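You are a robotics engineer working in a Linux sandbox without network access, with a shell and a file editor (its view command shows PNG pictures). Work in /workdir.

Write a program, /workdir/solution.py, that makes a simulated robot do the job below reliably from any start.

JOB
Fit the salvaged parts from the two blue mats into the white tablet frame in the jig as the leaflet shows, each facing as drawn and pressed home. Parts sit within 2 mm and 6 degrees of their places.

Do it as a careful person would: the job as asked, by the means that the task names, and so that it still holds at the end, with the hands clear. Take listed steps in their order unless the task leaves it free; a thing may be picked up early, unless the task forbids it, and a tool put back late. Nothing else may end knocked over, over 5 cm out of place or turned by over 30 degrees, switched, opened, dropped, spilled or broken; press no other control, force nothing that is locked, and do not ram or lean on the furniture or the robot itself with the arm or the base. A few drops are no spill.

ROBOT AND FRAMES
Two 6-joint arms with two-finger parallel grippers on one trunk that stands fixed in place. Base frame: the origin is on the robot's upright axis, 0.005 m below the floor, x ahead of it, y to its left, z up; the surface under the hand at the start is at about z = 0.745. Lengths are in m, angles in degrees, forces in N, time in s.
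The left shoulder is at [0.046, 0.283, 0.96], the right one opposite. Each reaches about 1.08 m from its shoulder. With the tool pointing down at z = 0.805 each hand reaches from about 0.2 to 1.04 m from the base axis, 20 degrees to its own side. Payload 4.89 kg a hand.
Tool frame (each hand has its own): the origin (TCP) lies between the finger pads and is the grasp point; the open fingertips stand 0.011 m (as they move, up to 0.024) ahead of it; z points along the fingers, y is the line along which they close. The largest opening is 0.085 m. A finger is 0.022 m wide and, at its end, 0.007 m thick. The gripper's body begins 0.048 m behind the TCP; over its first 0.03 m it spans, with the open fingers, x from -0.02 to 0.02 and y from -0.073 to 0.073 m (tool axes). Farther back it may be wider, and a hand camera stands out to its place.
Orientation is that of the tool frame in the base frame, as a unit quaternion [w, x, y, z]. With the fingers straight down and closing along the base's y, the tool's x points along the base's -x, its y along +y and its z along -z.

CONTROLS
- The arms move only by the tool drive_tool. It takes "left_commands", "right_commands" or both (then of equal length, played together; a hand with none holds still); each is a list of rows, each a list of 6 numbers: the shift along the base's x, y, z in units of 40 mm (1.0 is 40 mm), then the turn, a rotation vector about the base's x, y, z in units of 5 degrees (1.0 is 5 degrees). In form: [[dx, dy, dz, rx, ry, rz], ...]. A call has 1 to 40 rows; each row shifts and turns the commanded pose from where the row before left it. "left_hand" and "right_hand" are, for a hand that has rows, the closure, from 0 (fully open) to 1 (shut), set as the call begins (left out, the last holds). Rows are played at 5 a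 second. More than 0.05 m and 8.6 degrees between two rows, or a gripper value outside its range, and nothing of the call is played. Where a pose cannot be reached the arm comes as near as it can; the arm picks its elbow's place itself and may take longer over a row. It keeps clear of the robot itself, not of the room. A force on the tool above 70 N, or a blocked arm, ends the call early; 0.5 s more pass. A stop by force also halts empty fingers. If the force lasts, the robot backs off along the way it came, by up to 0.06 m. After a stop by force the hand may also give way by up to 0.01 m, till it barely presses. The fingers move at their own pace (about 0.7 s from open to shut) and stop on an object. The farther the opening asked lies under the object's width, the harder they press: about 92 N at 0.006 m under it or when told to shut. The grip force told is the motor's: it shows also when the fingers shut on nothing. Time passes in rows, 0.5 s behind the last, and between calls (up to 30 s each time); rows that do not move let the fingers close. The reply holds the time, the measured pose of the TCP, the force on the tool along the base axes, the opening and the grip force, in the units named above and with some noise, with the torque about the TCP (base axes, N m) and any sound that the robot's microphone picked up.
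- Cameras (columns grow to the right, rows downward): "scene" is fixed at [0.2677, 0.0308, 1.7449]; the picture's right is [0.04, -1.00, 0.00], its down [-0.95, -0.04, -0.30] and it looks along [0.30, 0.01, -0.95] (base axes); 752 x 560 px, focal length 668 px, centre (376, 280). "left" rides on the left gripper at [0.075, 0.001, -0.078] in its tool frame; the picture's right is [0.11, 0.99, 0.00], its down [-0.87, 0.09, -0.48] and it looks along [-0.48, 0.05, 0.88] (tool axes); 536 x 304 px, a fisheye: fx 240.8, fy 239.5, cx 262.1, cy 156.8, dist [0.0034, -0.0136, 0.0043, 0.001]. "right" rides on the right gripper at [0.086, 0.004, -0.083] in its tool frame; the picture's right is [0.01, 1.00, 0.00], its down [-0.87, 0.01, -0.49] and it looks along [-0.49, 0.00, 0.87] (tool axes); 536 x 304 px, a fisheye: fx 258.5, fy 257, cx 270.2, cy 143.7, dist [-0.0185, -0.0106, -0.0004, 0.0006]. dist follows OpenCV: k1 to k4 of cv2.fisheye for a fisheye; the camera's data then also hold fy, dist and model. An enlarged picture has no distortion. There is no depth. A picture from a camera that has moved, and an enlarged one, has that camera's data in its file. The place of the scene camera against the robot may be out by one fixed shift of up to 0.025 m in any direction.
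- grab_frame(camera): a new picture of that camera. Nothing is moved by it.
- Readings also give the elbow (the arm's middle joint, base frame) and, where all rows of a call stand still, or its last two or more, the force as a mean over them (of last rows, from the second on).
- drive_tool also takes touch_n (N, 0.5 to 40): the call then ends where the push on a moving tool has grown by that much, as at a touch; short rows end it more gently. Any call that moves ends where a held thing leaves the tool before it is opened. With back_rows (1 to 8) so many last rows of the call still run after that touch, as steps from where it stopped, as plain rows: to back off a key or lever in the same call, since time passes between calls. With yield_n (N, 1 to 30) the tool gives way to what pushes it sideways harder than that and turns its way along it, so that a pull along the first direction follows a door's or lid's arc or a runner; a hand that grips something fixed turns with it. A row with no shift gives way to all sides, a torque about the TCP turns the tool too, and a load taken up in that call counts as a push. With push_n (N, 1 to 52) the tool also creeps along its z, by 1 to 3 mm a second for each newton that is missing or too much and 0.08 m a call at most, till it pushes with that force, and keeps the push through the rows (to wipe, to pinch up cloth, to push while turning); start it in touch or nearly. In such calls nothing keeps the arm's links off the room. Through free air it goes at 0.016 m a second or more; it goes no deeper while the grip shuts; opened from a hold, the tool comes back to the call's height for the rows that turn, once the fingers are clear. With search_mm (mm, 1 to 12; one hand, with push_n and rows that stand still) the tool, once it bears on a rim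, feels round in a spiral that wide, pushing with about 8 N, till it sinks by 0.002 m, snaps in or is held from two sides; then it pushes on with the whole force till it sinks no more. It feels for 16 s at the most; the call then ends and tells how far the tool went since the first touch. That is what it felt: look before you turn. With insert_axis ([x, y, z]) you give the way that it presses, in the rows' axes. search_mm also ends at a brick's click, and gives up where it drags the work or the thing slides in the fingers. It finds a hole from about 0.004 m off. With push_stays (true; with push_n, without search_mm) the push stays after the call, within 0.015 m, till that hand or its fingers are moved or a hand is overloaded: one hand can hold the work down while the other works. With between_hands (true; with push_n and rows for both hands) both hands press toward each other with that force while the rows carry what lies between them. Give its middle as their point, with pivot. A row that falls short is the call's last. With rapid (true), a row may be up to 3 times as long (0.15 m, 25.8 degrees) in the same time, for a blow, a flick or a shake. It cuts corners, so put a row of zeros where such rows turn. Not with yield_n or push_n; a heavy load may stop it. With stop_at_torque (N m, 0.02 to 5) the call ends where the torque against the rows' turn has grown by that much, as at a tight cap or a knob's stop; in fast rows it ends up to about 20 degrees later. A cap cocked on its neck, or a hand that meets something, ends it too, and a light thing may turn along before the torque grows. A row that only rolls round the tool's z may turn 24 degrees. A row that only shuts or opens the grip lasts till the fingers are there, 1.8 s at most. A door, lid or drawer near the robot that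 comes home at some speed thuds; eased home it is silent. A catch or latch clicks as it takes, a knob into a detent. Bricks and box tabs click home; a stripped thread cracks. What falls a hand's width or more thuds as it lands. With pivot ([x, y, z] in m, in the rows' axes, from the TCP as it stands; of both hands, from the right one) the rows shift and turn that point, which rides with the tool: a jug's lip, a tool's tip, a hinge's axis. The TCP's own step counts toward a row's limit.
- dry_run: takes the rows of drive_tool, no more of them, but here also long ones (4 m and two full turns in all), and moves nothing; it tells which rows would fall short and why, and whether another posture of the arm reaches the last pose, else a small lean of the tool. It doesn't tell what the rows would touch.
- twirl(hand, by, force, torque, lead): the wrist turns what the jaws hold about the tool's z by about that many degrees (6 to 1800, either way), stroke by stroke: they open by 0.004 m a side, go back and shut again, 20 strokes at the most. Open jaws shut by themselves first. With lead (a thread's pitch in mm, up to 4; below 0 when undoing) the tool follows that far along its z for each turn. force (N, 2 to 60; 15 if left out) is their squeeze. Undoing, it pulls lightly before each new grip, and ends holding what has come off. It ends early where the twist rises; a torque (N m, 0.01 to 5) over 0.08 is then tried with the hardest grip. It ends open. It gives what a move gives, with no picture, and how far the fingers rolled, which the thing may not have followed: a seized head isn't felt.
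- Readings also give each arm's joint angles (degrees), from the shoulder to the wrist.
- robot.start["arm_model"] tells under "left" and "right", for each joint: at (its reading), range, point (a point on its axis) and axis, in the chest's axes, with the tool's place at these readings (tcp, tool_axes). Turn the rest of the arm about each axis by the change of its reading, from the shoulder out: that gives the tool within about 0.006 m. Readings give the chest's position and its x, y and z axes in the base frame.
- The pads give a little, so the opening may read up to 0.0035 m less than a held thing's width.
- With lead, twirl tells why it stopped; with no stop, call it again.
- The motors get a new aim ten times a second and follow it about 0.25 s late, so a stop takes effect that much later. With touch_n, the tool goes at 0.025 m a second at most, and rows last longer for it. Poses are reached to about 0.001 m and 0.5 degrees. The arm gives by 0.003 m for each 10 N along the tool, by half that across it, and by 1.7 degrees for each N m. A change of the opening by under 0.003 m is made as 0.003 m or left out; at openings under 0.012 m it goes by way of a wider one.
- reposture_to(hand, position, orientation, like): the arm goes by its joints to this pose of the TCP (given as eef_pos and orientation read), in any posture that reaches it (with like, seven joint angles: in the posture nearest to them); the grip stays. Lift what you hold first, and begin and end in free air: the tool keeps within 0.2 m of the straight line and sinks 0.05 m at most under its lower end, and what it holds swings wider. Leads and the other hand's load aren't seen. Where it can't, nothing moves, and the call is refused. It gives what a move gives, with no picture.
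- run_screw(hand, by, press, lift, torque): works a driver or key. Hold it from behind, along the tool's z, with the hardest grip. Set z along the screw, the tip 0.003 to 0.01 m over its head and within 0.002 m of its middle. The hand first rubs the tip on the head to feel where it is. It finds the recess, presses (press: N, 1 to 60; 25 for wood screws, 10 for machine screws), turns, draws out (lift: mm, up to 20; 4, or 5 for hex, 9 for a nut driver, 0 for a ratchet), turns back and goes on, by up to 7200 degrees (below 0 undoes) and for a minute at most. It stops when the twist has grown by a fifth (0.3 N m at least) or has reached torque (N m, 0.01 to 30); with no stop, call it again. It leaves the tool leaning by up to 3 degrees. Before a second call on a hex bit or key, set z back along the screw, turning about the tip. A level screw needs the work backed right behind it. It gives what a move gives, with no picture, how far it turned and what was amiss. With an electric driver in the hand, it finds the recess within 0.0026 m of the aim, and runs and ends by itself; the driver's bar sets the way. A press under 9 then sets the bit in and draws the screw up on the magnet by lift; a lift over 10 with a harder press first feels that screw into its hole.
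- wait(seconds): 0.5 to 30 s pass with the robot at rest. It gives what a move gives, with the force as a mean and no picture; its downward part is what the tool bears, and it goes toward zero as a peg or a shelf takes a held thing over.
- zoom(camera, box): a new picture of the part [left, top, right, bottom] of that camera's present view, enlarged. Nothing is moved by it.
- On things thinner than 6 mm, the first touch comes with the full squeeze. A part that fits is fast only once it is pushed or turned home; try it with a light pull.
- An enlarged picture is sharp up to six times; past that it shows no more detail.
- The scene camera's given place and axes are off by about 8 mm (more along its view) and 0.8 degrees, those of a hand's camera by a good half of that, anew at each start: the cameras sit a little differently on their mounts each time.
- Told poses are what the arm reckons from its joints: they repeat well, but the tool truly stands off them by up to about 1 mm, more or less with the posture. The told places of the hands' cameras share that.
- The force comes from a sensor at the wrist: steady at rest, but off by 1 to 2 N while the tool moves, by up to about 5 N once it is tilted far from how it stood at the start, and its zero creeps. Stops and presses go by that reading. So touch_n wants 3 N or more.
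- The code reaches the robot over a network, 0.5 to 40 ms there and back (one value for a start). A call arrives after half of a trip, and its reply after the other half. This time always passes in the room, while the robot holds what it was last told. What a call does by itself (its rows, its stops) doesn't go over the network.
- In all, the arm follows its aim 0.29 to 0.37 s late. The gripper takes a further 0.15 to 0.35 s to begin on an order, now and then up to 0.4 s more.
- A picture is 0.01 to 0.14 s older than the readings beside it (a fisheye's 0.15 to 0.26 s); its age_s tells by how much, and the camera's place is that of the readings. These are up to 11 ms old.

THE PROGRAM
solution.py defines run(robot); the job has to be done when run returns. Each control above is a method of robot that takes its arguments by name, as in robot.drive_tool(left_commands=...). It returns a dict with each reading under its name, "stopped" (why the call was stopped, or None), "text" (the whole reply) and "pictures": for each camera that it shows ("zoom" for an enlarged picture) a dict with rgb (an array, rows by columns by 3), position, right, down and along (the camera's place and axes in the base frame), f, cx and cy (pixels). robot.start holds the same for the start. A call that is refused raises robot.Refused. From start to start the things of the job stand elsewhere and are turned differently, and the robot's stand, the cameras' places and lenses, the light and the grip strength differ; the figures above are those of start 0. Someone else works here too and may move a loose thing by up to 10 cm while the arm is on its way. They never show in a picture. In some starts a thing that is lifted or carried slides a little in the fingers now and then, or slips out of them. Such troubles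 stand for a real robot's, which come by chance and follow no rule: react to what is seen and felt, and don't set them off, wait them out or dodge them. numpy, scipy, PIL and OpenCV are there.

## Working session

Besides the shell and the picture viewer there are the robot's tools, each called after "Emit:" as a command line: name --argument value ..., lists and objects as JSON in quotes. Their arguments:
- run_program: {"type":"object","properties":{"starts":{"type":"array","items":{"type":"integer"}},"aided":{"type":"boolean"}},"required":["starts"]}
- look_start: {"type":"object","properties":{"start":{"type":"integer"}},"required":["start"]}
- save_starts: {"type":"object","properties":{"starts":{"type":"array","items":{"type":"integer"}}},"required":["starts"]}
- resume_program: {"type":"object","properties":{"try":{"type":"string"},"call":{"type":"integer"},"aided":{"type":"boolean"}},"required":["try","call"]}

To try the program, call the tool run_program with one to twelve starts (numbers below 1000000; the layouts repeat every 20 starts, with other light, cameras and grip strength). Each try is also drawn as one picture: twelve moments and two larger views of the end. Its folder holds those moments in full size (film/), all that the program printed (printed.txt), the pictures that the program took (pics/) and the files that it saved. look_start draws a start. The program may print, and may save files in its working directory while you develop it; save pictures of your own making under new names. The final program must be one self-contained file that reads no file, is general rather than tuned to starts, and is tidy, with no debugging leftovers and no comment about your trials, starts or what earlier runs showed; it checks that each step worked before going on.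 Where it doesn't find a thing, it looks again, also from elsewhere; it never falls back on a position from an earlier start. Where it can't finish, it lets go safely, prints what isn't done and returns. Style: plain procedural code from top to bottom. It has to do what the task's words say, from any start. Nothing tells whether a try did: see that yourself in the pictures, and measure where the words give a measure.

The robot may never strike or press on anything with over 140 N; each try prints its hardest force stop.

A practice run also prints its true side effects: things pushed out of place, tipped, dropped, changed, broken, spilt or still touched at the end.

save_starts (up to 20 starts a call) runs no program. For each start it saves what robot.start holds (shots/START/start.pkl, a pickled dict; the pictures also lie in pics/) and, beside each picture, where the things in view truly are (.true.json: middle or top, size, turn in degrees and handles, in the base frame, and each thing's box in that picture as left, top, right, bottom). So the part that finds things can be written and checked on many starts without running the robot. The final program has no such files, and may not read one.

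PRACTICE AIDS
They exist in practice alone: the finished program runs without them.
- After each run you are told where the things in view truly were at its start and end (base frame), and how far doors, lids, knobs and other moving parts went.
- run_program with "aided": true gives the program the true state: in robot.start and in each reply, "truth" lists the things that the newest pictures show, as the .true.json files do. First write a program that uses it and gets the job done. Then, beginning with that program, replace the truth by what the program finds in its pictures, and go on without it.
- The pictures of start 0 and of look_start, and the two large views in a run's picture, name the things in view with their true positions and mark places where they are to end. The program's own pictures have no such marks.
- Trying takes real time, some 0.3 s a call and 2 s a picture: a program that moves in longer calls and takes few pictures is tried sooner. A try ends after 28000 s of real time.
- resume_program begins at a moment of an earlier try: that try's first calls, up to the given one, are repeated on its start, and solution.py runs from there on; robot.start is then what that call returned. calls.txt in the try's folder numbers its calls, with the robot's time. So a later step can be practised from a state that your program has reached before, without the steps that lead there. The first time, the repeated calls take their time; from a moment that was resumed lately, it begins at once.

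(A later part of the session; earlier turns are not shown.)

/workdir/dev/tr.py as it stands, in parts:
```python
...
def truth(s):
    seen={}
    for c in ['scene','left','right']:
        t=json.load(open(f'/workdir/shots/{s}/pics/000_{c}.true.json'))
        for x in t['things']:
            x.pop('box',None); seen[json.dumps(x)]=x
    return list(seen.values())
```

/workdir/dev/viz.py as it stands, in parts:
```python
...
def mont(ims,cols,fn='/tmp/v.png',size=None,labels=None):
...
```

```bash
cd /workdir; cat dev/s2_vision.py
```

```text
# ---------------------------------------------------------------- geometry

inverse = np.linalg.inv
length = np.linalg.norm


def pose_of(position=(0, 0, 0), yaw=0, pitch=0, roll=0):
    pose = np.eye(4)
    pose[:3, :3] = Rotation.from_euler("ZYX", [yaw, pitch, roll], degrees=True).as_matrix()
    pose[:3, 3] = position
    return pose


def nudged(pose, change):
    """The pose shifted and turned in its own axes by (x, y, z, yaw, pitch, roll)."""
    return pose @ pose_of(change[:3], *change[3:6])


def angles_of(pose):
    return Rotation.from_matrix(pose[:3, :3]).as_euler("ZYX", degrees=True)


def carry(pose, points):
    return np.asarray(points, float) @ pose[:3, :3].T + pose[:3, 3]


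def wrapped(angle, period=360):
    return (angle + period / 2) % period - period / 2


def tip_reach(opening):
    """How far the fingertips stand ahead of the TCP: they swing on links."""
    return np.sqrt(57.15 ** 2 - (opening / 2 - 6) ** 2) - 33.15


def outside_by(patch, points):
    """Signed distance of the points from a patch's border."""
    x, y, width, depth, radius = patch[:5]
    gap = np.abs(points[..., :2] - (x, y)) - (width / 2 - radius, depth / 2 - radius)
    return length(np.maximum(gap, 0), axis=-1) + np.minimum(gap.max(axis=-1), 0) - radius


def patch_at(shapes, points):
    """Index of the patch that shows at each point, -1 for none."""
    index = np.full(len(points), -1)
    for i, shape in enumerate(shapes):
        index[outside_by(shape, points) < 0] = i
    return index


def border_of(shape, spacing):
    """Points on a patch's border, and the outward normals there."""
    x, y, width, depth, radius, height = shape
    if np.isclose(2 * radius, width):
        turn = np.linspace(0, 2 * np.pi, int(np.pi * width / spacing) + 4, endpoint=False)
        normals = np.c_[np.cos(turn), np.sin(turn), 0 * turn]
        return (x, y, height) + radius * normals, normals
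    points, normals = [], []
    for nx, ny in ((1, 0), (-1, 0), (0, 1), (0, -1)):
        half = max((depth if nx else width) / 2 - max(radius, 0.5), 0)
        count = int(2 * half / spacing) + 1
        for along in ((np.arange(count) + 0.5) / count * 2 - 1) * half:
            points.append((x + nx * width / 2 + ny * along, y + ny * depth / 2 + nx * along, height))
            normals.append((nx, ny, 0))
    return np.array(points), np.array(normals, float)


def build_model(name, scale):
    """A drawing as edge points (with normal, colour step and drop) and as coloured spots."""
    shapes = np.array([patch[:6] for patch in DRAWINGS[name]], float) * scale
    colours = np.array([patch[6] for patch in DRAWINGS[name]], float)
    size = 2 * (np.abs(shapes[:, :2]) + shapes[:, 2:4] / 2).max(axis=0)
    spacing = np.clip(size.max() / 70, 0.4, 1.5)
    edges = []
    for i, shape in enumerate(shapes):
        points, normals = border_of(shape, spacing)
        inner, outer = patch_at(shapes, points - 0.1 * normals), patch_at(shapes, points + 0.3 * normals)
        drop = shape[5] - np.where(outer < 0, 0, shapes[outer, 5])
        step = np.where(outer[:, None] < 0, 0, colours[i] - colours[outer])
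        keep = (inner == i) & (outer < i) & (drop >= 0) & np.where(outer < 0, drop > 0, step.any(axis=1))
        step /= np.maximum(length(step, axis=1, keepdims=True), 1)
        edges.append(np.c_[points, normals, step, drop][keep])
    edges = np.vstack(edges)
    spots = np.array(list(itertools.product(np.linspace(-0.46, 0.46, 24), repeat=2))) * size
    owner = patch_at(shapes, spots)
    spots, owner = np.c_[spots, shapes[owner, 5]][owner >= 0], owner[owner >= 0]
    corners = np.array([(-1, -1, 0), (1, -1, 0), (1, 1, 0), (-1, 1, 0)]) * np.r_[size / 2, 0]
    return SimpleNamespace(name=name, size=size, height=shapes[:, 5].max(), corners=corners, spacing=spacing,
                           points=edges[:, :3], normals=edges[:, 3:6], steps=edges[:, 6:9], drops=edges[:, 9],
                           spots=spots, colours=colours[owner])


def covers(model, pose, points, margin):
    """Which of the points lie within the margin of a thing's outline, seen from above."""
    return outside_by((0, 0, *model.size, 0), carry(inverse(pose), points)) < margin


# ---------------------------------------------------------------- seeing

def to_pixels(lens, camera, points):
    local = carry(inverse(camera), points)
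    flat = local[..., :2] / np.maximum(local[..., 2:], 1e-3)
    if lens.get("model") == "fisheye":
        radius = np.maximum(length(flat, axis=-1, keepdims=True), 1e-9)
        angle = np.arctan(radius)
        flat = flat / radius * angle * np.polyval([*lens["dist"][::-1], 1], angle ** 2)
    return flat * (lens["f"], lens.get("fy", lens["f"])) + (lens["cx"] - 0.5, lens["cy"] - 0.5)


def colours_at(view, points):
    """The picture's colours at a two-dimensional array of points."""
    pixels = to_pixels(view.lens, view.camera, points).astype(np.float32)
    return cv2.remap(view.image, pixels, None, cv2.INTER_LINEAR, borderMode=cv2.BORDER_REPLICATE)


def pixel_size(view, point):
    return length(point - view.camera[:3, 3]) / view.lens["f"]


def in_sight(view, points):
    """Which points are in the picture and not behind one of the view's blocking boxes."""
    pixels = to_pixels(view.lens, view.camera, points)
    seen = ((pixels > 3) & (pixels < np.array(view.image.shape[1::-1]) - 4)).all(axis=-1)
    for pose, low, high in view.blockers:
        eye = carry(inverse(pose), view.camera[:3, 3])
        ray = carry(inverse(pose), points) - eye + 1e-9
        a, b = (np.array(low) - eye) / ray, (np.array(high) - eye) / ray
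        enter, leave = np.minimum(a, b).max(axis=-1), np.maximum(a, b).min(axis=-1)
        seen &= (enter > leave) | (enter > 1) | (leave < 0)
    return seen


def gripper_boxes(tool, opening):
    """The fingers and the body as boxes in the hand's upright axes."""
    tip, inner = -tip_reach(opening), opening / 2
    boxes = [(tool, (-22, -inner - 45, tip + 40), (22, -inner + 2, 120)),
             (tool, (-22, inner - 2, tip + 40), (22, inner + 45, 120)), (tool, (-38, -45, 45), (38, 45, 150))]
    for side in (-1, 1):
        boxes.append((tool, (-11.5, side * (inner + 0.3), tip), (11.5, side * (inner + 9), tip + 42)))
        boxes.append((tool, (-9, side * (inner + 7), tip + 1), (9, side * (inner + 20), tip + 42)))
    return boxes


def without(view, things):
    """The view with what lies behind these (model, pose) pairs counted as hidden."""
    boxes = [(pose, (*(-model.size / 2 - 1.5), -2), (*(model.size / 2 + 1.5), model.height + 0.5))
             for model, pose in things]
    return SimpleNamespace(**{**vars(view), "blockers": view.blockers + boxes})


def clean_edges(view, model, pose):
    """Indices of the edge points in sight that have no side face showing next to them."""
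    to_eye = carry(inverse(pose), view.camera[:3, 3]) - model.points
    face = model.drops * (to_eye * model.normals).sum(axis=1) / to_eye[:, 2]
    return np.flatnonzero(in_sight(view, carry(pose, model.points)) & ((face < 0.25) | (face > 1.2)))


def measure_edges(view, model, pose, span):
    """Seek each edge within the span: the indices found, where they are, and how many were sought."""
    index = clean_edges(view, model, pose)
    if not len(index):
        return index, np.zeros((0, 3)), 0
    points, normals, steps = model.points[index], model.normals[index], model.steps[index]
    pixel = pixel_size(view, pose[:3, 3])
    count = max(int(2 * span / pixel), 4)
    offsets = np.arange(-count, count + 1) * pixel / 2
    lines = points[:, None] + offsets[:, None] * normals[:, None]
    sideways = np.cross(normals, (0, 0, model.spacing))[:, None]
    profile = np.mean([colours_at(view, carry(pose, lines + k * sideways)) for k in np.linspace(-0.5, 0.5, 5)], axis=0)
    slope = cv2.Sobel(cv2.GaussianBlur(profile, (7, 1), 1.2), -1, 1, 0, ksize=1)
    slope /= profile.mean(axis=(1, 2), keepdims=True) + 30
    strength = np.where(steps.any(axis=1)[:, None], -(slope * steps[:, None]).sum(axis=2), length(slope, axis=2))
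    before, middle, after = strength[:, :-2], strength[:, 1:-1], strength[:, 2:]
    peaks = np.where((middle > before) & (middle >= after) & (middle > 0.025), middle, 0)
    best = (peaks * np.exp(-(offsets[1:-1] / offsets[-1]) ** 2)).argmax(axis=1)
    at = np.arange(len(index)), best
    bend = np.minimum(before[at] - 2 * middle[at] + after[at], -1e-9)
    offset = offsets[best + 1] + pixel / 4 * (before[at] - after[at]) / bend
    found = peaks[at] > 0
    return index[found], carry(pose, points + offset[:, None] * normals)[found], len(index)


def edge_errors(model, pose, eye, index, seen, scale=1.0):
    """How far the lines of sight through the seen points pass from the model's edges."""
    back = inverse(pose)
    eye = carry(back, eye)
    rays, points = carry(back, seen) - eye, model.points[index] * scale
    hits = eye + rays * ((points[:, 2] - eye[2]) / rays[:, 2])[:, None]
    return ((hits - points) * model.normals[index]).sum(axis=1)


def softened(errors, width):
    """Errors for a least-squares fit in which those beyond the width hardly count."""
    return np.sign(errors) * np.sqrt(np.log1p((errors / width) ** 2))


def fit_pose(views, model, guess, freedom, spans=(1.5, 0.8, 0.5)):
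    """Fit the model's edges to the views. Freedom tells how far each of the six values may be out.

    Returns the pose and the share of the edges that were seen where it has them.
    """
    freedom, change, share = np.array(freedom, float), np.zeros(6), 0.0
    for span in spans:
        found = [(view.camera[:3, 3], *measure_edges(view, model, nudged(guess, change * freedom), span))
                 for view in views]
        if sum(len(index) for _, index, _, _ in found) < 12:
            return guess, 0.0

        def errors(change):
            pose = nudged(guess, change * freedom)
            return np.concatenate([edge_errors(model, pose, eye, index, seen) for eye, index, seen, _ in found])

        change = least_squares(lambda c: np.r_[0.4 * softened(errors(c), span / 4), c], change,
                               x_scale="jac", ftol=1e-4).x
        near = max(0.25, 0.7 * max(pixel_size(view, guess[:3, 3]) for view in views))
        share = np.sum(np.abs(errors(change)) < near) / sum(sought for *_, sought in found)
    return nudged(guess, change * freedom), share


def colour_error(view, model, pose):
    """How unlike the drawing's colours those at this pose are; brightness counts little."""
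    spots = carry(pose, model.spots)
    seen = in_sight(view, spots)
    if seen.mean() < 0.3:
        return np.inf
    ratio = np.log((colours_at(view, spots[None, seen])[0] + 25) / (model.colours[seen] + 25))
    light = ratio.mean(axis=1)
    tint = length(ratio - light[:, None], axis=1).mean()
    return tint + 0.3 * np.abs(light - np.median(light)).mean() + 0.5 * max(abs(np.median(light)) - 0.35, 0)


def ground_grid(centre, radius, cell):
    """A level square of points round the centre; rows run along y, columns along x."""
    steps = np.arange(-int(radius / cell), int(radius / cell) + 1) * cell
    x, y = np.meshgrid(steps, steps)
    return np.dstack([x, y, 0 * x]) + centre


def edge_features(view, grid, cell):
    """For each cell the direction of the brightness step, and the line of any colour step."""
    shrink = cell / pixel_size(view, grid.mean(axis=(0, 1)))
    smooth = SimpleNamespace(**{**vars(view), "image": cv2.GaussianBlur(view.image, (0, 0), 0.4 * shrink)})
    image = np.log(colours_at(smooth, grid) + 30)
    gx, gy = cv2.Sobel(image, -1, 1, 0) / 8, cv2.Sobel(image, -1, 0, 1) / 8
    power = (gx ** 2 + gy ** 2).mean(axis=2)
    power = (power + cv2.GaussianBlur(power, (0, 0), 1.5)) / 2 + 0.025 ** 2
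    features = np.dstack([gx.mean(axis=2) / np.sqrt(power), gy.mean(axis=2) / np.sqrt(power),
                          (gx ** 2 - gy ** 2).mean(axis=2) / power, (2 * gx * gy).mean(axis=2) / power])
    return (features * in_sight(view, grid)[..., None]).astype(np.float32)


def candidates(view, model, guess, radius, turn=180, count=4):
    """The level poses within the radius and turn of the guess whose edges match best."""
    centre, eye = guess[:3, 3], view.camera[:3, 3]
    reach = length(model.size) / 2
    cell = max(np.clip(reach / 45, 0.35, 2.5), 0.8 * pixel_size(view, centre), radius / 300)
    half = int((reach + model.height) / cell) + 2
    grid = ground_grid(centre, radius + (half + 1) * cell, cell)
    features = edge_features(view, grid, cell)
    yaws = angles_of(guess)[0] + np.linspace(-turn, turn, 2 * int(np.radians(turn) * reach / cell / 2.5) + 3)
    sign = np.where(np.abs(model.steps.sum(axis=1)) > 1.5, -np.sign(model.steps.sum(axis=1)), 0)
    best, best_yaw = -np.inf, 0
    for yaw in yaws:
        pose = pose_of(centre, yaw)
        rays = carry(pose, model.points) - eye
        cells = (eye + rays * ((centre[2] - eye[2]) / rays[:, 2:]) - centre) / cell + half
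        column, row = np.clip(np.rint(cells[:, :2]).astype(int), 0, 2 * half).T
        nx, ny, _ = pose[:3, :3] @ model.normals.T
        template = np.zeros((2 * half + 1, 2 * half + 1, 4), np.float32)
        np.add.at(template, (row, column),
                  np.c_[sign * nx, sign * ny, (sign == 0) * (nx ** 2 - ny ** 2), (sign == 0) * 2 * nx * ny])
        score = cv2.matchTemplate(features, template, cv2.TM_CCORR) / len(sign)
        best_yaw, best = np.where(score > best, yaw, best_yaw), np.maximum(score, best)
    places, poses = grid[half:-half, half:-half], []
    for _ in range(count):
        at = np.unravel_index(best.argmax(), best.shape)
        if best[at] > 0.15:
            poses.append(pose_of(places[at], best_yaw[at]))
        best[length(places - places[at], axis=2) < max(0.3 * model.size.min(), 2)] = 0
    return poses
```

```bash
cd /workdir; cat dev/base.py; cat dev/t1.py; cat dev/tr.py; cat dev/viz.py; cat dev/q.py
```

```text
import numpy as np, cv2, pickle, time
from scipy.spatial.transform import Rotation as Rot
DOWN=np.diag([-1.,1.,-1.])
S={}
LOG=[]
def rz(a): return Rot.from_euler('z',a,degrees=True).as_matrix()
def ry(a): return Rot.from_euler('y',a,degrees=True).as_matrix()
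def rx(a): return Rot.from_euler('x',a,degrees=True).as_matrix()
def pose(h):
    r=S['r'];q=r[h+'_orientation']
    return np.array(r[h+'_eef_pos']),Rot.from_quat([q[1],q[2],q[3],q[0]]).as_matrix()
def drive(h,rows,grip=None,**k):
    a={h+'_commands':[list(map(float,r)) for r in rows]}
    if grip is not None:a[h+'_hand']=float(grip)
    S['r']=S['robot'].drive_tool(**a,**k)
    if S['r']['stopped']:print('STOP',S['r']['stopped'])
    return S['r']
def move(h,p,R=None,grip=None,step=0.035,still=1,**k):
    p0,R0=pose(h)
    d=np.array(p)-p0
    v=np.zeros(3) if R is None else Rot.from_matrix(R@R0.T).as_rotvec(degrees=True)
    n=int(max(1,np.ceil(np.linalg.norm(d)/step),np.ceil(np.linalg.norm(v)/8)))
    rows=[list(d/n/0.04)+list(v/n/5)]*n+[[0]*6]*still
    return drive(h,rows,grip,**k)
def init(robot):
    S['robot']=robot;S['r']=robot.start
    for h in('left','right'):
        p,R=pose(h);c=robot.start['pictures'][h]
        S[h]=dict(t=R.T@(c['position']-p),R=R.T@np.array([c['right'],c['down'],c['along']]).T,c=c)
def zoom_at(h,P,half,tag=''):
    p,R=pose(h);m=S[h];c=m['c']
    v=m['R'].T@(R.T@(np.array(P)-p)-m['t'])
    r=np.hypot(v[0],v[1]);th=np.arctan2(r,v[2]);k=c['dist']
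    td=th*(1+k[0]*th**2+k[1]*th**4+k[2]*th**6+k[3]*th**8)
    u=c['cx']+c['f']*td*v[0]/max(r,1e-9);w=c['cy']+c['fy']*td*v[1]/max(r,1e-9)
    e=c['f']*np.arctan(half/np.linalg.norm(v))
    box=[max(0,u-e),max(0,w-e),min(536,u+e),min(304,w+e)]
    r=S['robot'].zoom(camera=h,box=[int(round(b)) for b in box])
    z=r['pictures']['zoom'];z.update(hand=h,tcp=p,tool=R,tag=tag,aim=np.array(P),box=box,width=S['r'][h+'_gripper_width'],truth=r.get('truth'))
    LOG.append(z)
    return z
def look_from(h,P,dist,yaw,tilt,grip=None):
    R=rz(yaw)@ry(tilt)@DOWN;m=S[h]
    cam=np.array(P)-dist*(R@m['R'][:,2])
    move(h,cam-R@m['t'],R,grip=grip,still=2)
def dump():
    pickle.dump(LOG,open('log.pkl','wb'))
def things(r=None):
    return (r or S['robot'].start)['truth']
exec(open('s1_models.py').read()+open('s2_vision.py').read())
import pickle,time
from viz import mont
np.set_printoptions(precision=2,suppress=True,linewidth=200)
PP=pickle.load(open('PP.pkl','rb'));PW=pickle.load(open('PW.pkl','rb'))
NM=['battery','battery','speaker','speaker','main board','charging board','long shield can','square shield can','flex link','headphone jack','aerial block','camera module','buzzer motor','narrow board','side key']
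def mk(z):
    tool=np.eye(4);tool[:3,:3]=z['tool']@np.diag([-1,1,-1]);tool[:3,3]=z['tcp']*1000
    return SimpleNamespace(lens=z,camera=z['C'],image=cv2.GaussianBlur(z['rgb'].astype(np.float32),(0,0),0.6)*(1.15 if z['hand']=='right' else 1.3),blockers=gripper_boxes(tool,z['width']*1000))
for i,n in enumerate(NM):
    m=build_model(n,0.9797);V=[mk(z) for z in PP[i][1]];W=PW[i]
    g=pose_of([W[0,3],W[1,3],756.7],np.degrees(np.arctan2(W[1,0],W[0,0])))
    t=time.time();o=''
    for v in V:
        c=candidates(v,m,g,15,count=2);r=[fit_pose([v],m,p,(3,3,.3,5,.3,.3)) for p in c]
        o+=' |'+' '.join('%.2f/%.2f'%(s,colour_error(v,m,p)) for p,s in r)+' %.1f %d'%(length((r[0][0]-g)[:2,3]),wrapped(angles_of(r[0][0])[0]-angles_of(g)[0]))
    p,s=fit_pose(V,m,g,(3,3,3,5,2,2))
    print(n[:8],len(m.points),o,(p-g)[:3,3],angles_of(p)[1:],round(s,2),round(time.time()-t,1))
import json,pickle
def truth(s):
    seen={}
    for c in ['scene','left','right']:
        t=json.load(open(f'/workdir/shots/{s}/pics/000_{c}.true.json'))
        for x in t['things']:
            x.pop('box',None); seen[json.dumps(x)]=x
    return list(seen.values())
import cv2,numpy as np,pickle
def mont(ims,cols,fn='/tmp/v.png',size=None,labels=None):
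    out=[]
    for i,im in enumerate(ims):
        im=np.clip(im,0,255).astype(np.uint8)
        if im.ndim==2: im=np.dstack([im]*3)
        if size: 
            k=min(size[0]/im.shape[1],size[1]/im.shape[0]); im=cv2.resize(im,None,fx=k,fy=k,interpolation=cv2.INTER_AREA if k<1 else cv2.INTER_CUBIC)
        im=np.ascontiguousarray(im)
        if labels: cv2.putText(im,str(labels[i]),(2,12),0,0.42,(255,255,0),1)
        out.append(im)
    H=max(i.shape[0] for i in out);W=max(i.shape[1] for i in out)
    rows=(len(out)+cols-1)//cols
    M=np.zeros((rows*H,cols*W,3),np.uint8)
    for i,im in enumerate(out): M[i//cols*H:i//cols*H+im.shape[0],i%cols*W:i%cols*W+im.shape[1]]=im
    cv2.imwrite(fn,M[...,::-1])
from geo import *
np.set_printoptions(precision=3,suppress=True,linewidth=200)
st,out=pickle.load(open('../runs/007_start0/q.pkl','rb'))
m=st['arm_model']['right'];ch=T(np.eye(3),np.array(st['chest position'])*1000)
J=[0,1,3,4,5,6]
def fk(q):
    M=ch.copy()
    for a,j in zip(q,J):
        ax=np.array(m['axis'][j]);R=Rot.from_rotvec(ax/np.linalg.norm(ax)*(a-m['at'][j]),degrees=True).as_matrix();p=np.array(m['point'][j])*1000
        M=M@T(R,p-R@p)
    return M@T(Rot.from_matrix(np.array(m['tool_axes']).T).as_matrix(),np.array(m['tcp'])*1000)
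def err(A,B): return np.r_[A[:3,3]-B[:3,3],Rot.from_matrix(A[:3,:3]@B[:3,:3].T).as_rotvec()*300]
def ik(M,q): return least_squares(lambda q:err(fk(q),M),q).x
def tp(r):
    q=r['right_orientation'];return T(Rot.from_quat(q[1:]+q[:1]).as_matrix(),np.array(r['right_eef_pos'])*1000)
Ms=[inv(tp(r))@camT(z) for _,r,z in out]
mount=T(Rot.from_matrix([M[:3,:3] for M in Ms]).mean().as_matrix(),np.mean([M[:3,3] for M in Ms],0))
np.set_printoptions(precision=2)
cmd=tp(st);Mp=cmd.copy()
for i,(rr,r,z) in enumerate(out):
    for row in rr:
        cmd[:3,3]+=np.array(row[:3])*40;cmd[:3,:3]=Rot.from_rotvec(np.array(row[3:])*5,degrees=True).as_matrix()@cmd[:3,:3]
    M=camT(z)@inv(mount);M[:3,3]=(M[:3,3]+tp(r)[:3,3])/2
    f=lambda e:' '.join('%5.2f'%v for v in np.r_[e[:3],np.degrees(e[3:]/300)])
    s=np.sum(rr,0)
    if i<1 or 8<i<22 or i>26 and (i>53 or i%3==0):print(i,f(np.r_[s[:3]*40,np.radians(s[3:]*5)*300]),'|',f(err(M,Mp)),'|',f(err(M,cmd)))
    Mp=M
```

```bash
cd /workdir; cat dev/fit2.py; cat dev/e3.py | head -120; cat dev/e4.py; cat dev/geo.py
```

```text
from geo import *
import warnings;warnings.simplefilter('ignore')
L=pickle.load(open('../runs/005_start0/log.pkl','rb'))
R={'plate':[-0.6,19.08,160.9,113.9,1,1.5],'main':[-13,-57,120,28,1,7.5],'teal':[82,-57,40,20,1,6],'spkL':[-102,-16,20,40,1,6],'spkR':[104,-8,20,40,1,6],
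'jack':[-103,-61,16,9.6,1,3.5],'aerial':[-93,30,12,24,1,4],'cam':[-99,66,11,11,1,3.5],'narrow':[96,68,26,10,1,3.8],'buzz':[104,38,13,13,1,4],
'h1':[88.86,-35.9,7.65,7.65,1,1.5],'h2':[-114.56,17.93,2.6,11.95,1,1.2],'h3':[-112.04,-43.9,5.65,3.68,1,1.2]}
for i,x in enumerate((-41,41)):
    for j,y in enumerate((-12,20,52)):R[f's{i}{j}']=[x,y,48.1,8.15,-1,1.5]
S=np.vstack([np.c_[np.full(len(s),r[4]),s] for r in R.values() for s in [rect_samples(r,1.5,r[5])]])
pol=S[:,0];P=np.c_[S[:,2:4],0*pol];N=np.c_[S[:,4:6],0*pol]
F=T(rz(-93.25)*0.9802,[676.4,6.5,759.5])
out={}
for h in('right','left'):
    V=[z for z in L if z['hand']==h and z['tag'].split()[0] in('frame','wide')]
    x=np.zeros(13);x[:3]=[.7,1.6,-8] if h=='right' else 0
    HE=lambda x,z:inv(camT(z)@d6(x[:6]))@F@d6(x[6:12])@T(np.eye(3)*(1+x[12]))
    for VV,rngs in((V[:6],(6,4,3,2,1.2,1)),(V,(3,2,1.2,1)),(V,(1.5,1,1))):
        for z in VV:
            M=HE(x,z)
            for rng in rngs:
                ok,off,b=find_edges(z,M,P,N,pol,rng)
                uv=proj(z,M,(P+off[:,None]*N)[ok])
                r=least_squares(lambda x:((backp(z,M@d6(x),uv,0)-P[ok])*N[ok]).sum(1),np.zeros(6),loss='cauchy',f_scale=0.1*rng,x_scale=[1,1,1,.01,.01,.01])
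                M=M@d6(r.x)
            z['M']=M;z['obs']=(ok,uv);z['med']=np.median(abs(r.fun))
        r=least_squares(lambda x:np.concatenate([((backp(z,HE(x,z),z['obs'][1],0)-P[z['obs'][0]])*N[z['obs'][0]]).sum(1) for z in VV]),x,x_scale='jac',loss='soft_l1',f_scale=0.3);x=r.x
        print(h,np.round(r.x[:3],2),np.round(np.degrees(r.x[3:6]),2),np.round(r.x[6:9],2),np.round(np.degrees(r.x[9:12]),2),r.x[12:],np.median(abs(r.fun)))
    for z in V:
        tip=np.r_[z['tcp']*1000+z['tool'][:,2]*24,1];tc=inv(camT(z)@d6(x[:6]))@tip
        a=inv(HE(x,z));b=inv(z['M'])
        print(z['tag'],z['obs'][0].sum(),round(z['med'],3),np.round((a@tc-b@tc)[:3],2),np.round(Rot.from_matrix(a[:3,:3]@b[:3,:3].T).as_rotvec(degrees=True),2))
    out[h]=x
for i,z in enumerate(L):
    z.pop('g',None)
    if z['tag'].startswith('seat'):z['M']=L[i-1]['M']
    z['C']=camT(z)@d6(out[z['hand']][:6])
pickle.dump((L,out),open('L5.pkl','wb'))
def tip(w): return 24-57.15+np.sqrt(57.15**2-(w/2-6)**2)
def run(robot):
    init(robot)
    h='right';np.set_printoptions(precision=2,suppress=True,linewidth=200)
    move(h,[0.68,-0.05,0.82],rz(-90)@DOWN,still=3)
    p0=pose(h)[0]*1000;c=np.zeros(3);rng=np.random.default_rng(0)
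    def go(steps,tag,**k):
        nonlocal c
        drive(h,[list(np.array(s)/40)+[0,0,0] for s in steps],**k);c=c+np.sum(steps,0)
        e1=pose(h)[0]*1000-p0-c
        S['r']=robot.wait(seconds=1.0)
        print(tag,np.sum(steps,0),e1,pose(h)[0]*1000-p0-c)
    Z=[0,0,0]
    for i in range(7): go([[*rng.uniform(-.6,.6,2),0],Z],'direct')
    for i in range(8): go([[*rng.uniform(-.6,.6,2),3],Z,[0,0,-3],Z],'hop')
    for i in range(6): go([[*rng.uniform(-.6,.6,2),4],Z]+[[0,0,-1]]*4+[Z],'slowhop')
    for i in range(8): go([[0,0,-.3],Z],'creep')
    for i,w,ax in((5,20,0),(13,10,0),(8,9,0),(6,18,0),(12,13,0)):
        x,y,a=PW[i];a=(a+ax+90)%180-90;w*=0.98
        move(h,[x/1e3,y/1e3,0.80],rz(a)@DOWN,grip=1-(w+7)/85.1,still=3)
        for hh in(3.4,2.5,1.7,0.8):
            move(h,[x/1e3,y/1e3,0.788],rz(a)@DOWN)
            move(h,[x/1e3,y/1e3,(756.9+hh+tip(w))/1e3],rz(a)@DOWN,still=2)
            z=pose(h)[0]*1000-[x,y,756.9+tip(w)]
            r=drive(h,[[0]*6],grip=1-(w-2.5)/85.1)
            print(i,hh,z,r[h+'_gripper_width'],r[h+'_grasp_force'],r[h+'_force'],r['time'])
            if r[h+'_grasp_force']>5: zoom_at(h,[x/1e3,y/1e3,0.759],0.03,f'{i} {hh}')
            drive(h,[[0]*6],grip=1-(w+7)/85.1)
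        move(h,[x/1e3,y/1e3,0.80])
    dump()
    print('\n'*1500)
def run(robot):
    init(robot)
    h='right';out=[];rows=[]
    rng=np.random.default_rng(0)
    def go(rr):
        r=drive(h,rr);z=robot.grab_frame(camera=h)['pictures'][h];z.pop('rgb')
        out.append((rr,{k:v for k,v in r.items() if k.startswith(h)},z))
    go([[0.2,0.5,-0.5,0,0,-1.6]]*11+[[0]*6]*2)
    for ax in range(6):
        for i in range(9):
            r=[0]*6;r[ax]=0.25/40 if ax<3 else 0.03/5
            go([r,[0]*6])
    for i in range(25):
        go([list(rng.uniform(-1,1,3)*(1 if i<15 else 8)/40)+list(rng.uniform(-.1,.1,3)/5),[0]*6,[0]*6])
    st=dict(robot.start);pickle.dump((st,out),open('q.pkl','wb'))
import numpy as np, cv2, pickle
from scipy.spatial.transform import Rotation as Rot
from scipy import ndimage as ndi
from scipy.optimize import least_squares
from viz import mont
def T(R=np.eye(3),t=(0,0,0)):
    M=np.eye(4);M[:3,:3]=R;M[:3,3]=t;return M
def rz(a): return Rot.from_euler('z',a,degrees=True).as_matrix()
def camT(z): # mm
    R=np.array([z['right'],z['down'],z['along']]).T
    return T(Rot.from_matrix(R).as_matrix(),z['position']*1000)
def proj(z,M,P):
    Q=P@M[:3,:3].T+M[:3,3]
    return np.stack([z['cx']-0.5+z['f']*Q[...,0]/Q[...,2],z['cy']-0.5+z['f']*Q[...,1]/Q[...,2]],-1)
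def ortho(z,M,x0,x1,y0,y1,res,h=0):
    xs=np.arange(x0,x1,res)+res/2;ys=np.arange(y1,y0,-res)-res/2
    X,Y=np.meshgrid(xs,ys);uv=proj(z,M,np.stack([X,Y,X*0+h],-1)).astype(np.float32)
    return cv2.remap(z['rgb'],uv[...,0],uv[...,1],cv2.INTER_CUBIC)
def grid(im,x0,x1,y0,y1,res,step=10,lab=1):
    im=im.copy()
    for x in np.arange(np.ceil(x0/step)*step,x1,step):
        c=int((x-x0)/res);cv2.line(im,(c,0),(c,8),(255,0,0));cv2.putText(im,'%g'%x,(c+1,18),0,0.35,(255,255,0))
        for y in np.arange(np.ceil(y0/step)*step,y1,step):
            r=int((y1-y)/res);cv2.circle(im,(c,r),1,(255,0,0),-1)
    for y in np.arange(np.ceil(y0/step)*step,y1,step):
        r=int((y1-y)/res);cv2.putText(im,'%g'%y,(0,r),0,0.35,(255,255,0))
    return im
def d6(x): return T(Rot.from_rotvec(x[3:6]).as_matrix(),x[:3])
inv=np.linalg.inv
def rect_samples(r,step=2.,margin=1.5):
    # returns side id, points, outward normals
    x,y,w,h=r[:4];out=[]
    for side,(nx,ny) in enumerate([(1,0),(-1,0),(0,1),(0,-1)]):
        ln=(h if nx else w)/2-margin
        if ln<0: continue
        for t in np.linspace(-ln,ln,max(1,int(2*ln/step)+1)) if ln>step/2 else [0]:
            out.append((side,x+nx*w/2+abs(ny)*t,y+ny*h/2+abs(nx)*t,nx,ny))
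    return np.array(out)
def find_edges(z,M,P,N,pol,rng):
    if 'g' not in z: z['g']=cv2.GaussianBlur(z['rgb'].astype(np.float32).mean(2),(0,0),0.8)
    n=41;s=np.linspace(-rng,rng,n)
    Tn=np.stack([-N[:,1],N[:,0],0*N[:,0]],1)
    prof=0
    for t in(-.6,-.3,0,.3,.6):
        uv=proj(z,M,P[:,None]+s[None,:,None]*N[:,None]+t*Tn[:,None])
        prof=prof+ndi.map_coordinates(z['g'],[uv[...,1],uv[...,0]],order=3,cval=np.nan,prefilter=False)/5
    g=np.gradient(prof,axis=1)/(s[1]-s[0])*pol[:,None]
    ok=np.isfinite(g).all(1)&(np.nanmin(prof,1)>32);g=np.nan_to_num(g)
    k=g.argmax(1);ok&=(k>0)&(k<n-1);k=np.clip(k,1,n-2);i=np.arange(len(k))
    a,b,c=g[i,k-1],g[i,k],g[i,k+1]
    off=s[k]+(s[1]-s[0])*0.5*(a-c)/np.minimum(a-2*b+c,-1e-9)
    ok&=b>6
    return ok,off,b
def backp(z,M,uv,h):
    Mi=inv(M);d=np.stack([(uv[:,0]-z['cx']+.5)/z['f'],(uv[:,1]-z['cy']+.5)/z['f'],np.ones(len(uv))],1)@Mi[:3,:3].T
    return Mi[:3,3]+d*((h-Mi[2,3])/d[:,2])[:,None]
```

View /workdir/start0/pics/000_scene.png

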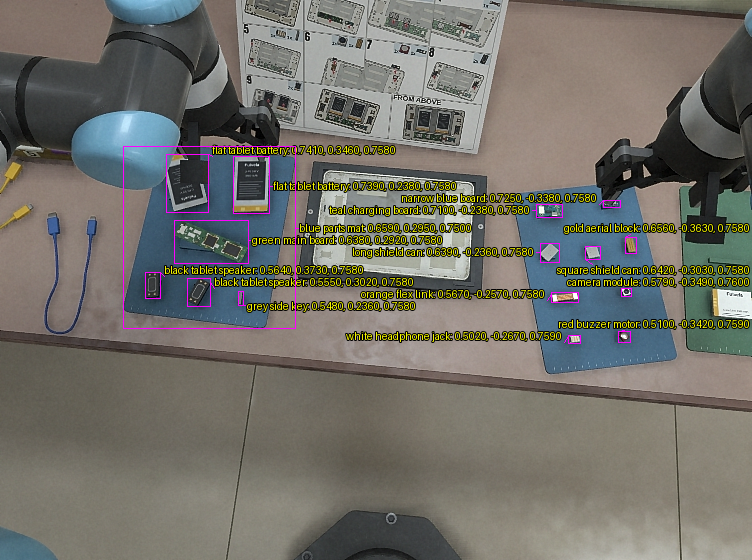

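```bash
cd /workdir; python3 -c "
import sys;sys.path.insert(0,'dev')
from tr import *
for x in truth(0): print(x)
import pickle
s=pickle.load(open('shots/0/start.pkl','rb'))
print(s.keys()); print({k:(v if k!='rgb' else v.shape) for k,v in s['pictures']['left'].items()}); print(s['arm_model']); print(s['text'][:1500])
"
```

```text
{'name': 'flat tablet battery', 'centre': [0.741, 0.346, 0.758], 'size': [0.055, 0.098, 0.004], 'yaw': 109.0, 'tilt': 0, 'foot_top_z': [0.756, 0.76]}
{'name': 'flat tablet battery', 'centre': [0.739, 0.238, 0.758], 'size': [0.055, 0.098, 0.004], 'yaw': -87.0, 'tilt': 0, 'foot_top_z': [0.756, 0.76]}
{'name': 'black tablet speaker', 'centre': [0.564, 0.373, 0.758], 'size': [0.02, 0.039, 0.005], 'yaw': 97.0, 'tilt': 0, 'foot_top_z': [0.756, 0.761]}
{'name': 'black tablet speaker', 'centre': [0.555, 0.302, 0.758], 'size': [0.02, 0.039, 0.005], 'yaw': 67.0, 'tilt': 0, 'foot_top_z': [0.756, 0.761]}
{'name': 'green main board', 'centre': [0.638, 0.292, 0.758], 'size': [0.118, 0.027, 0.004], 'yaw': 69.0, 'tilt': 0, 'foot_top_z': [0.756, 0.76]}
{'name': 'teal charging board', 'centre': [0.71, -0.238, 0.758], 'size': [0.039, 0.02, 0.003], 'yaw': -89.0, 'tilt': 0, 'foot_top_z': [0.757, 0.76]}
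{'name': 'long shield can', 'centre': [0.639, -0.236, 0.758], 'size': [0.025, 0.018, 0.003], 'yaw': 138.0, 'tilt': 0, 'foot_top_z': [0.757, 0.759]}
{'name': 'square shield can', 'centre': [0.642, -0.303, 0.758], 'size': [0.018, 0.018, 0.003], 'yaw': -76.0, 'tilt': 0, 'foot_top_z': [0.757, 0.759]}
{'name': 'orange flex link', 'centre': [0.567, -0.257, 0.758], 'size': [0.039, 0.012, 0.003], 'yaw': -81.0, 'tilt': 0, 'foot_top_z': [0.757, 0.76]}
{'name': 'white headphone jack', 'centre': [0.502, -0.267, 0.759], 'size': [0.016, 0.009, 0.005], 'yaw': -81.0, 'tilt': 0, 'foot_top_z': [0.757, 0.762]}
{'name': 'gold aerial block', 'centre': [0.656, -0.363, 0.758], 'size': [0.012, 0.024, 0.004], 'yaw': -81.0, 'tilt': 0, 'foot_top_z': [0.757, 0.76]}
{'name': 'camera module', 'centre': [0.579, -0.349, 0.76], 'size': [0.011, 0.011, 0.006], 'yaw': 106.0, 'tilt': 0, 'foot_top_z': [0.757, 0.763]}
{'name': 'red buzzer motor', 'centre': [0.51, -0.342, 0.759], 'size': [0.013, 0.013, 0.005], 'yaw': 126.0, 'tilt': 0, 'foot_top_z': [0.757, 0.762]}
{'name': 'narrow blue board', 'centre': [0.725, -0.338, 0.758], 'size': [0.025, 0.01, 0.003], 'yaw': 90.0, 'tilt': 0, 'foot_top_z': [0.757, 0.76]}
{'name': 'grey side key', 'centre': [0.548, 0.236, 0.758], 'size': [0.004, 0.021, 0.005], 'yaw': -92.0, 'tilt': 0, 'foot_top_z': [0.756, 0.761]}
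{'name': 'blue parts mat', 'centre': [0.659, 0.295, 0.75], 'size': [0.222, 0.291, 0.011], 'yaw': -95.0, 'tilt': 0, 'foot_top_z': [0.745, 0.756]}
dict_keys(['stopped', 'text', 'time', 'left_eef_pos', 'left_orientation', 'left_force', 'left_wrist_torque', 'left_gripper_width', 'left_grasp_force', 'left_joint angles', 'left_elbow', 'right_eef_pos', 'right_orientation', 'right_force', 'right_wrist_torque', 'right_gripper_width', 'right_grasp_force', 'right_joint angles', 'right_elbow', 'chest position', 'chest axes', 'pictures', 'arm_model'])
{'position': array([0.5945, 0.2223, 1.082 ]), 'right': array([-0.1049,  0.9945, -0.0039]), 'down': array([0.8695, 0.0936, 0.4851]), 'along': array([ 0.4827,  0.0475, -0.8744]), 'f': 240.8, 'cx': 262.1, 'cy': 156.8, 'fy': 239.5, 'dist': array([ 0.0034, -0.0136,  0.0043,  0.001 ]), 'model': 'fisheye', 'age_s': 0.216, 'rgb': (304, 536, 3)}
{'left': {'at': [5.94, 20.71, 0.0, 86.01, 106.78, 90.04, 5.96], 'range': [[-170.0, 170.0], [-95.0, 112.0], [0.0, 0.0], [2.0, 164.0], [-66.0, 273.0], [-170.0, 170.0], [-175.0, 175.0]], 'point': [[0.06, 0.42, 0.0], [0.0457, 0.2827, 0.0], [0.0457, 0.2827, 0.0], [0.2087, 0.3975, 0.3975], [0.5822, 0.3586, 0.2848], [0.569, 0.2323, 0.2848], [0.6686, 0.222, 0.1849]], 'axis': [[0.0, 0.0, -1.0], [0.1035, 0.9946, 0.0], [0.0, 0.0, 0.0], [0.1035, 0.9946, 0.0], [-0.1035, -0.9946, 0.0], [0.9946, -0.1035, 0.001], [-0.0011, -0.0006, 1.0]], 'slides': [False, False, False, False, False, False, False], 'tcp': [0.6687, 0.2221, 0.0428], 'tool_axes': [[-1.0, -0.0002, -0.0011], [-0.0003, 1.0, 0.0006], [0.0011, 0.0006, -1.0]]}, 'right': {'at': [2.08, 6.57, 0.0, 92.31, 98.87, 89.98, 2.11], 'range': [[-170.0, 170.0], [-95.0, 112.0], [0.0, 0.0], [2.0, 164.0], [-66.0, 273.0], [-170.0, 170.0], [-175.0, 175.0]], 'point': [[0.06, -0.42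, 0.0], [0.055, -0.2821, 0.0], [0.055, -0.2821, 0.0], [0.1084, -0.4112, 0.4222], [0.4954, -0.3972, 0.3617], [0.4908, -0.2703, 0.3617], [0.5907, -0.2666, 0.2617]], 'axis': [[0.0, 0.0, 1.0], [-0.0362, 0.9993, 0.0], [0.0, 0.0, 0.0], [-0.0362, 0.9993, 0.0], [0.0362, -0.9993, 0.0], [-0.9993, -0.0362, 0.0002], [-0.0002, 0.0004, -1.0]], 'slides': [False, False, False, False, False, False, False], 'tcp': [0.5907, -0.2666, 0.1196], 'tool_axes': [[-1.0, 0.0006, 0.0002], [0.0006, 1.0, 0.0004], [-0.0002, 0.0004, -1.0]]}}
time: 0.0
left_eef_pos: [0.6688, 0.2217, 1.0029]
left_orientation: [0.001, 0.0, 1.0, 0.0]
left_force: [0.0, 0.0, 0.0]
left_wrist_torque: [0.0, 0.0, 0.0]
left_gripper_width: 0.0851
left_grasp_force: 0.1
left_joint angles: [5.9, 20.7, 0.0, 86.0, 106.8, 90.0, 6.0]
left_elbow: [0.209, 0.3969, 1.358]
right_eef_pos: [0.5904, -0.2666, 1.0796]
right_orientation: [0.0, 0.001, 1.0, 0.0]
right_force: [0.0, 0.0, 0.0]
right_wrist_torque: [0.0, 0.0, 0.0]
right_gripper_width: 0.0851
right_grasp_force: 0.1
right_joint angles: [2.1, 6.6, 0.0, 92.3, 98.9, 90.0, 2.1]
right_elbow: [0.1081, -0.4108, 1.3821]
chest position: [0.0001, 0.0002, 0.96]
chest axes: [[1.0, -0.0004, 0.0], [0.0004, 1.0, 0.0], [0.0, 0.0, 1.0]]
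```

```bash
cd /workdir/dev; python3 -c "
from viz import *
ims=[cv2.imread(f'../shots/{s}/pics/000_scene.png')[...,::-1] for s in range(20)]
mont(ims,5,'/tmp/v.png',(380,283),list(range(20)))
"
```

```text
(no output)
```

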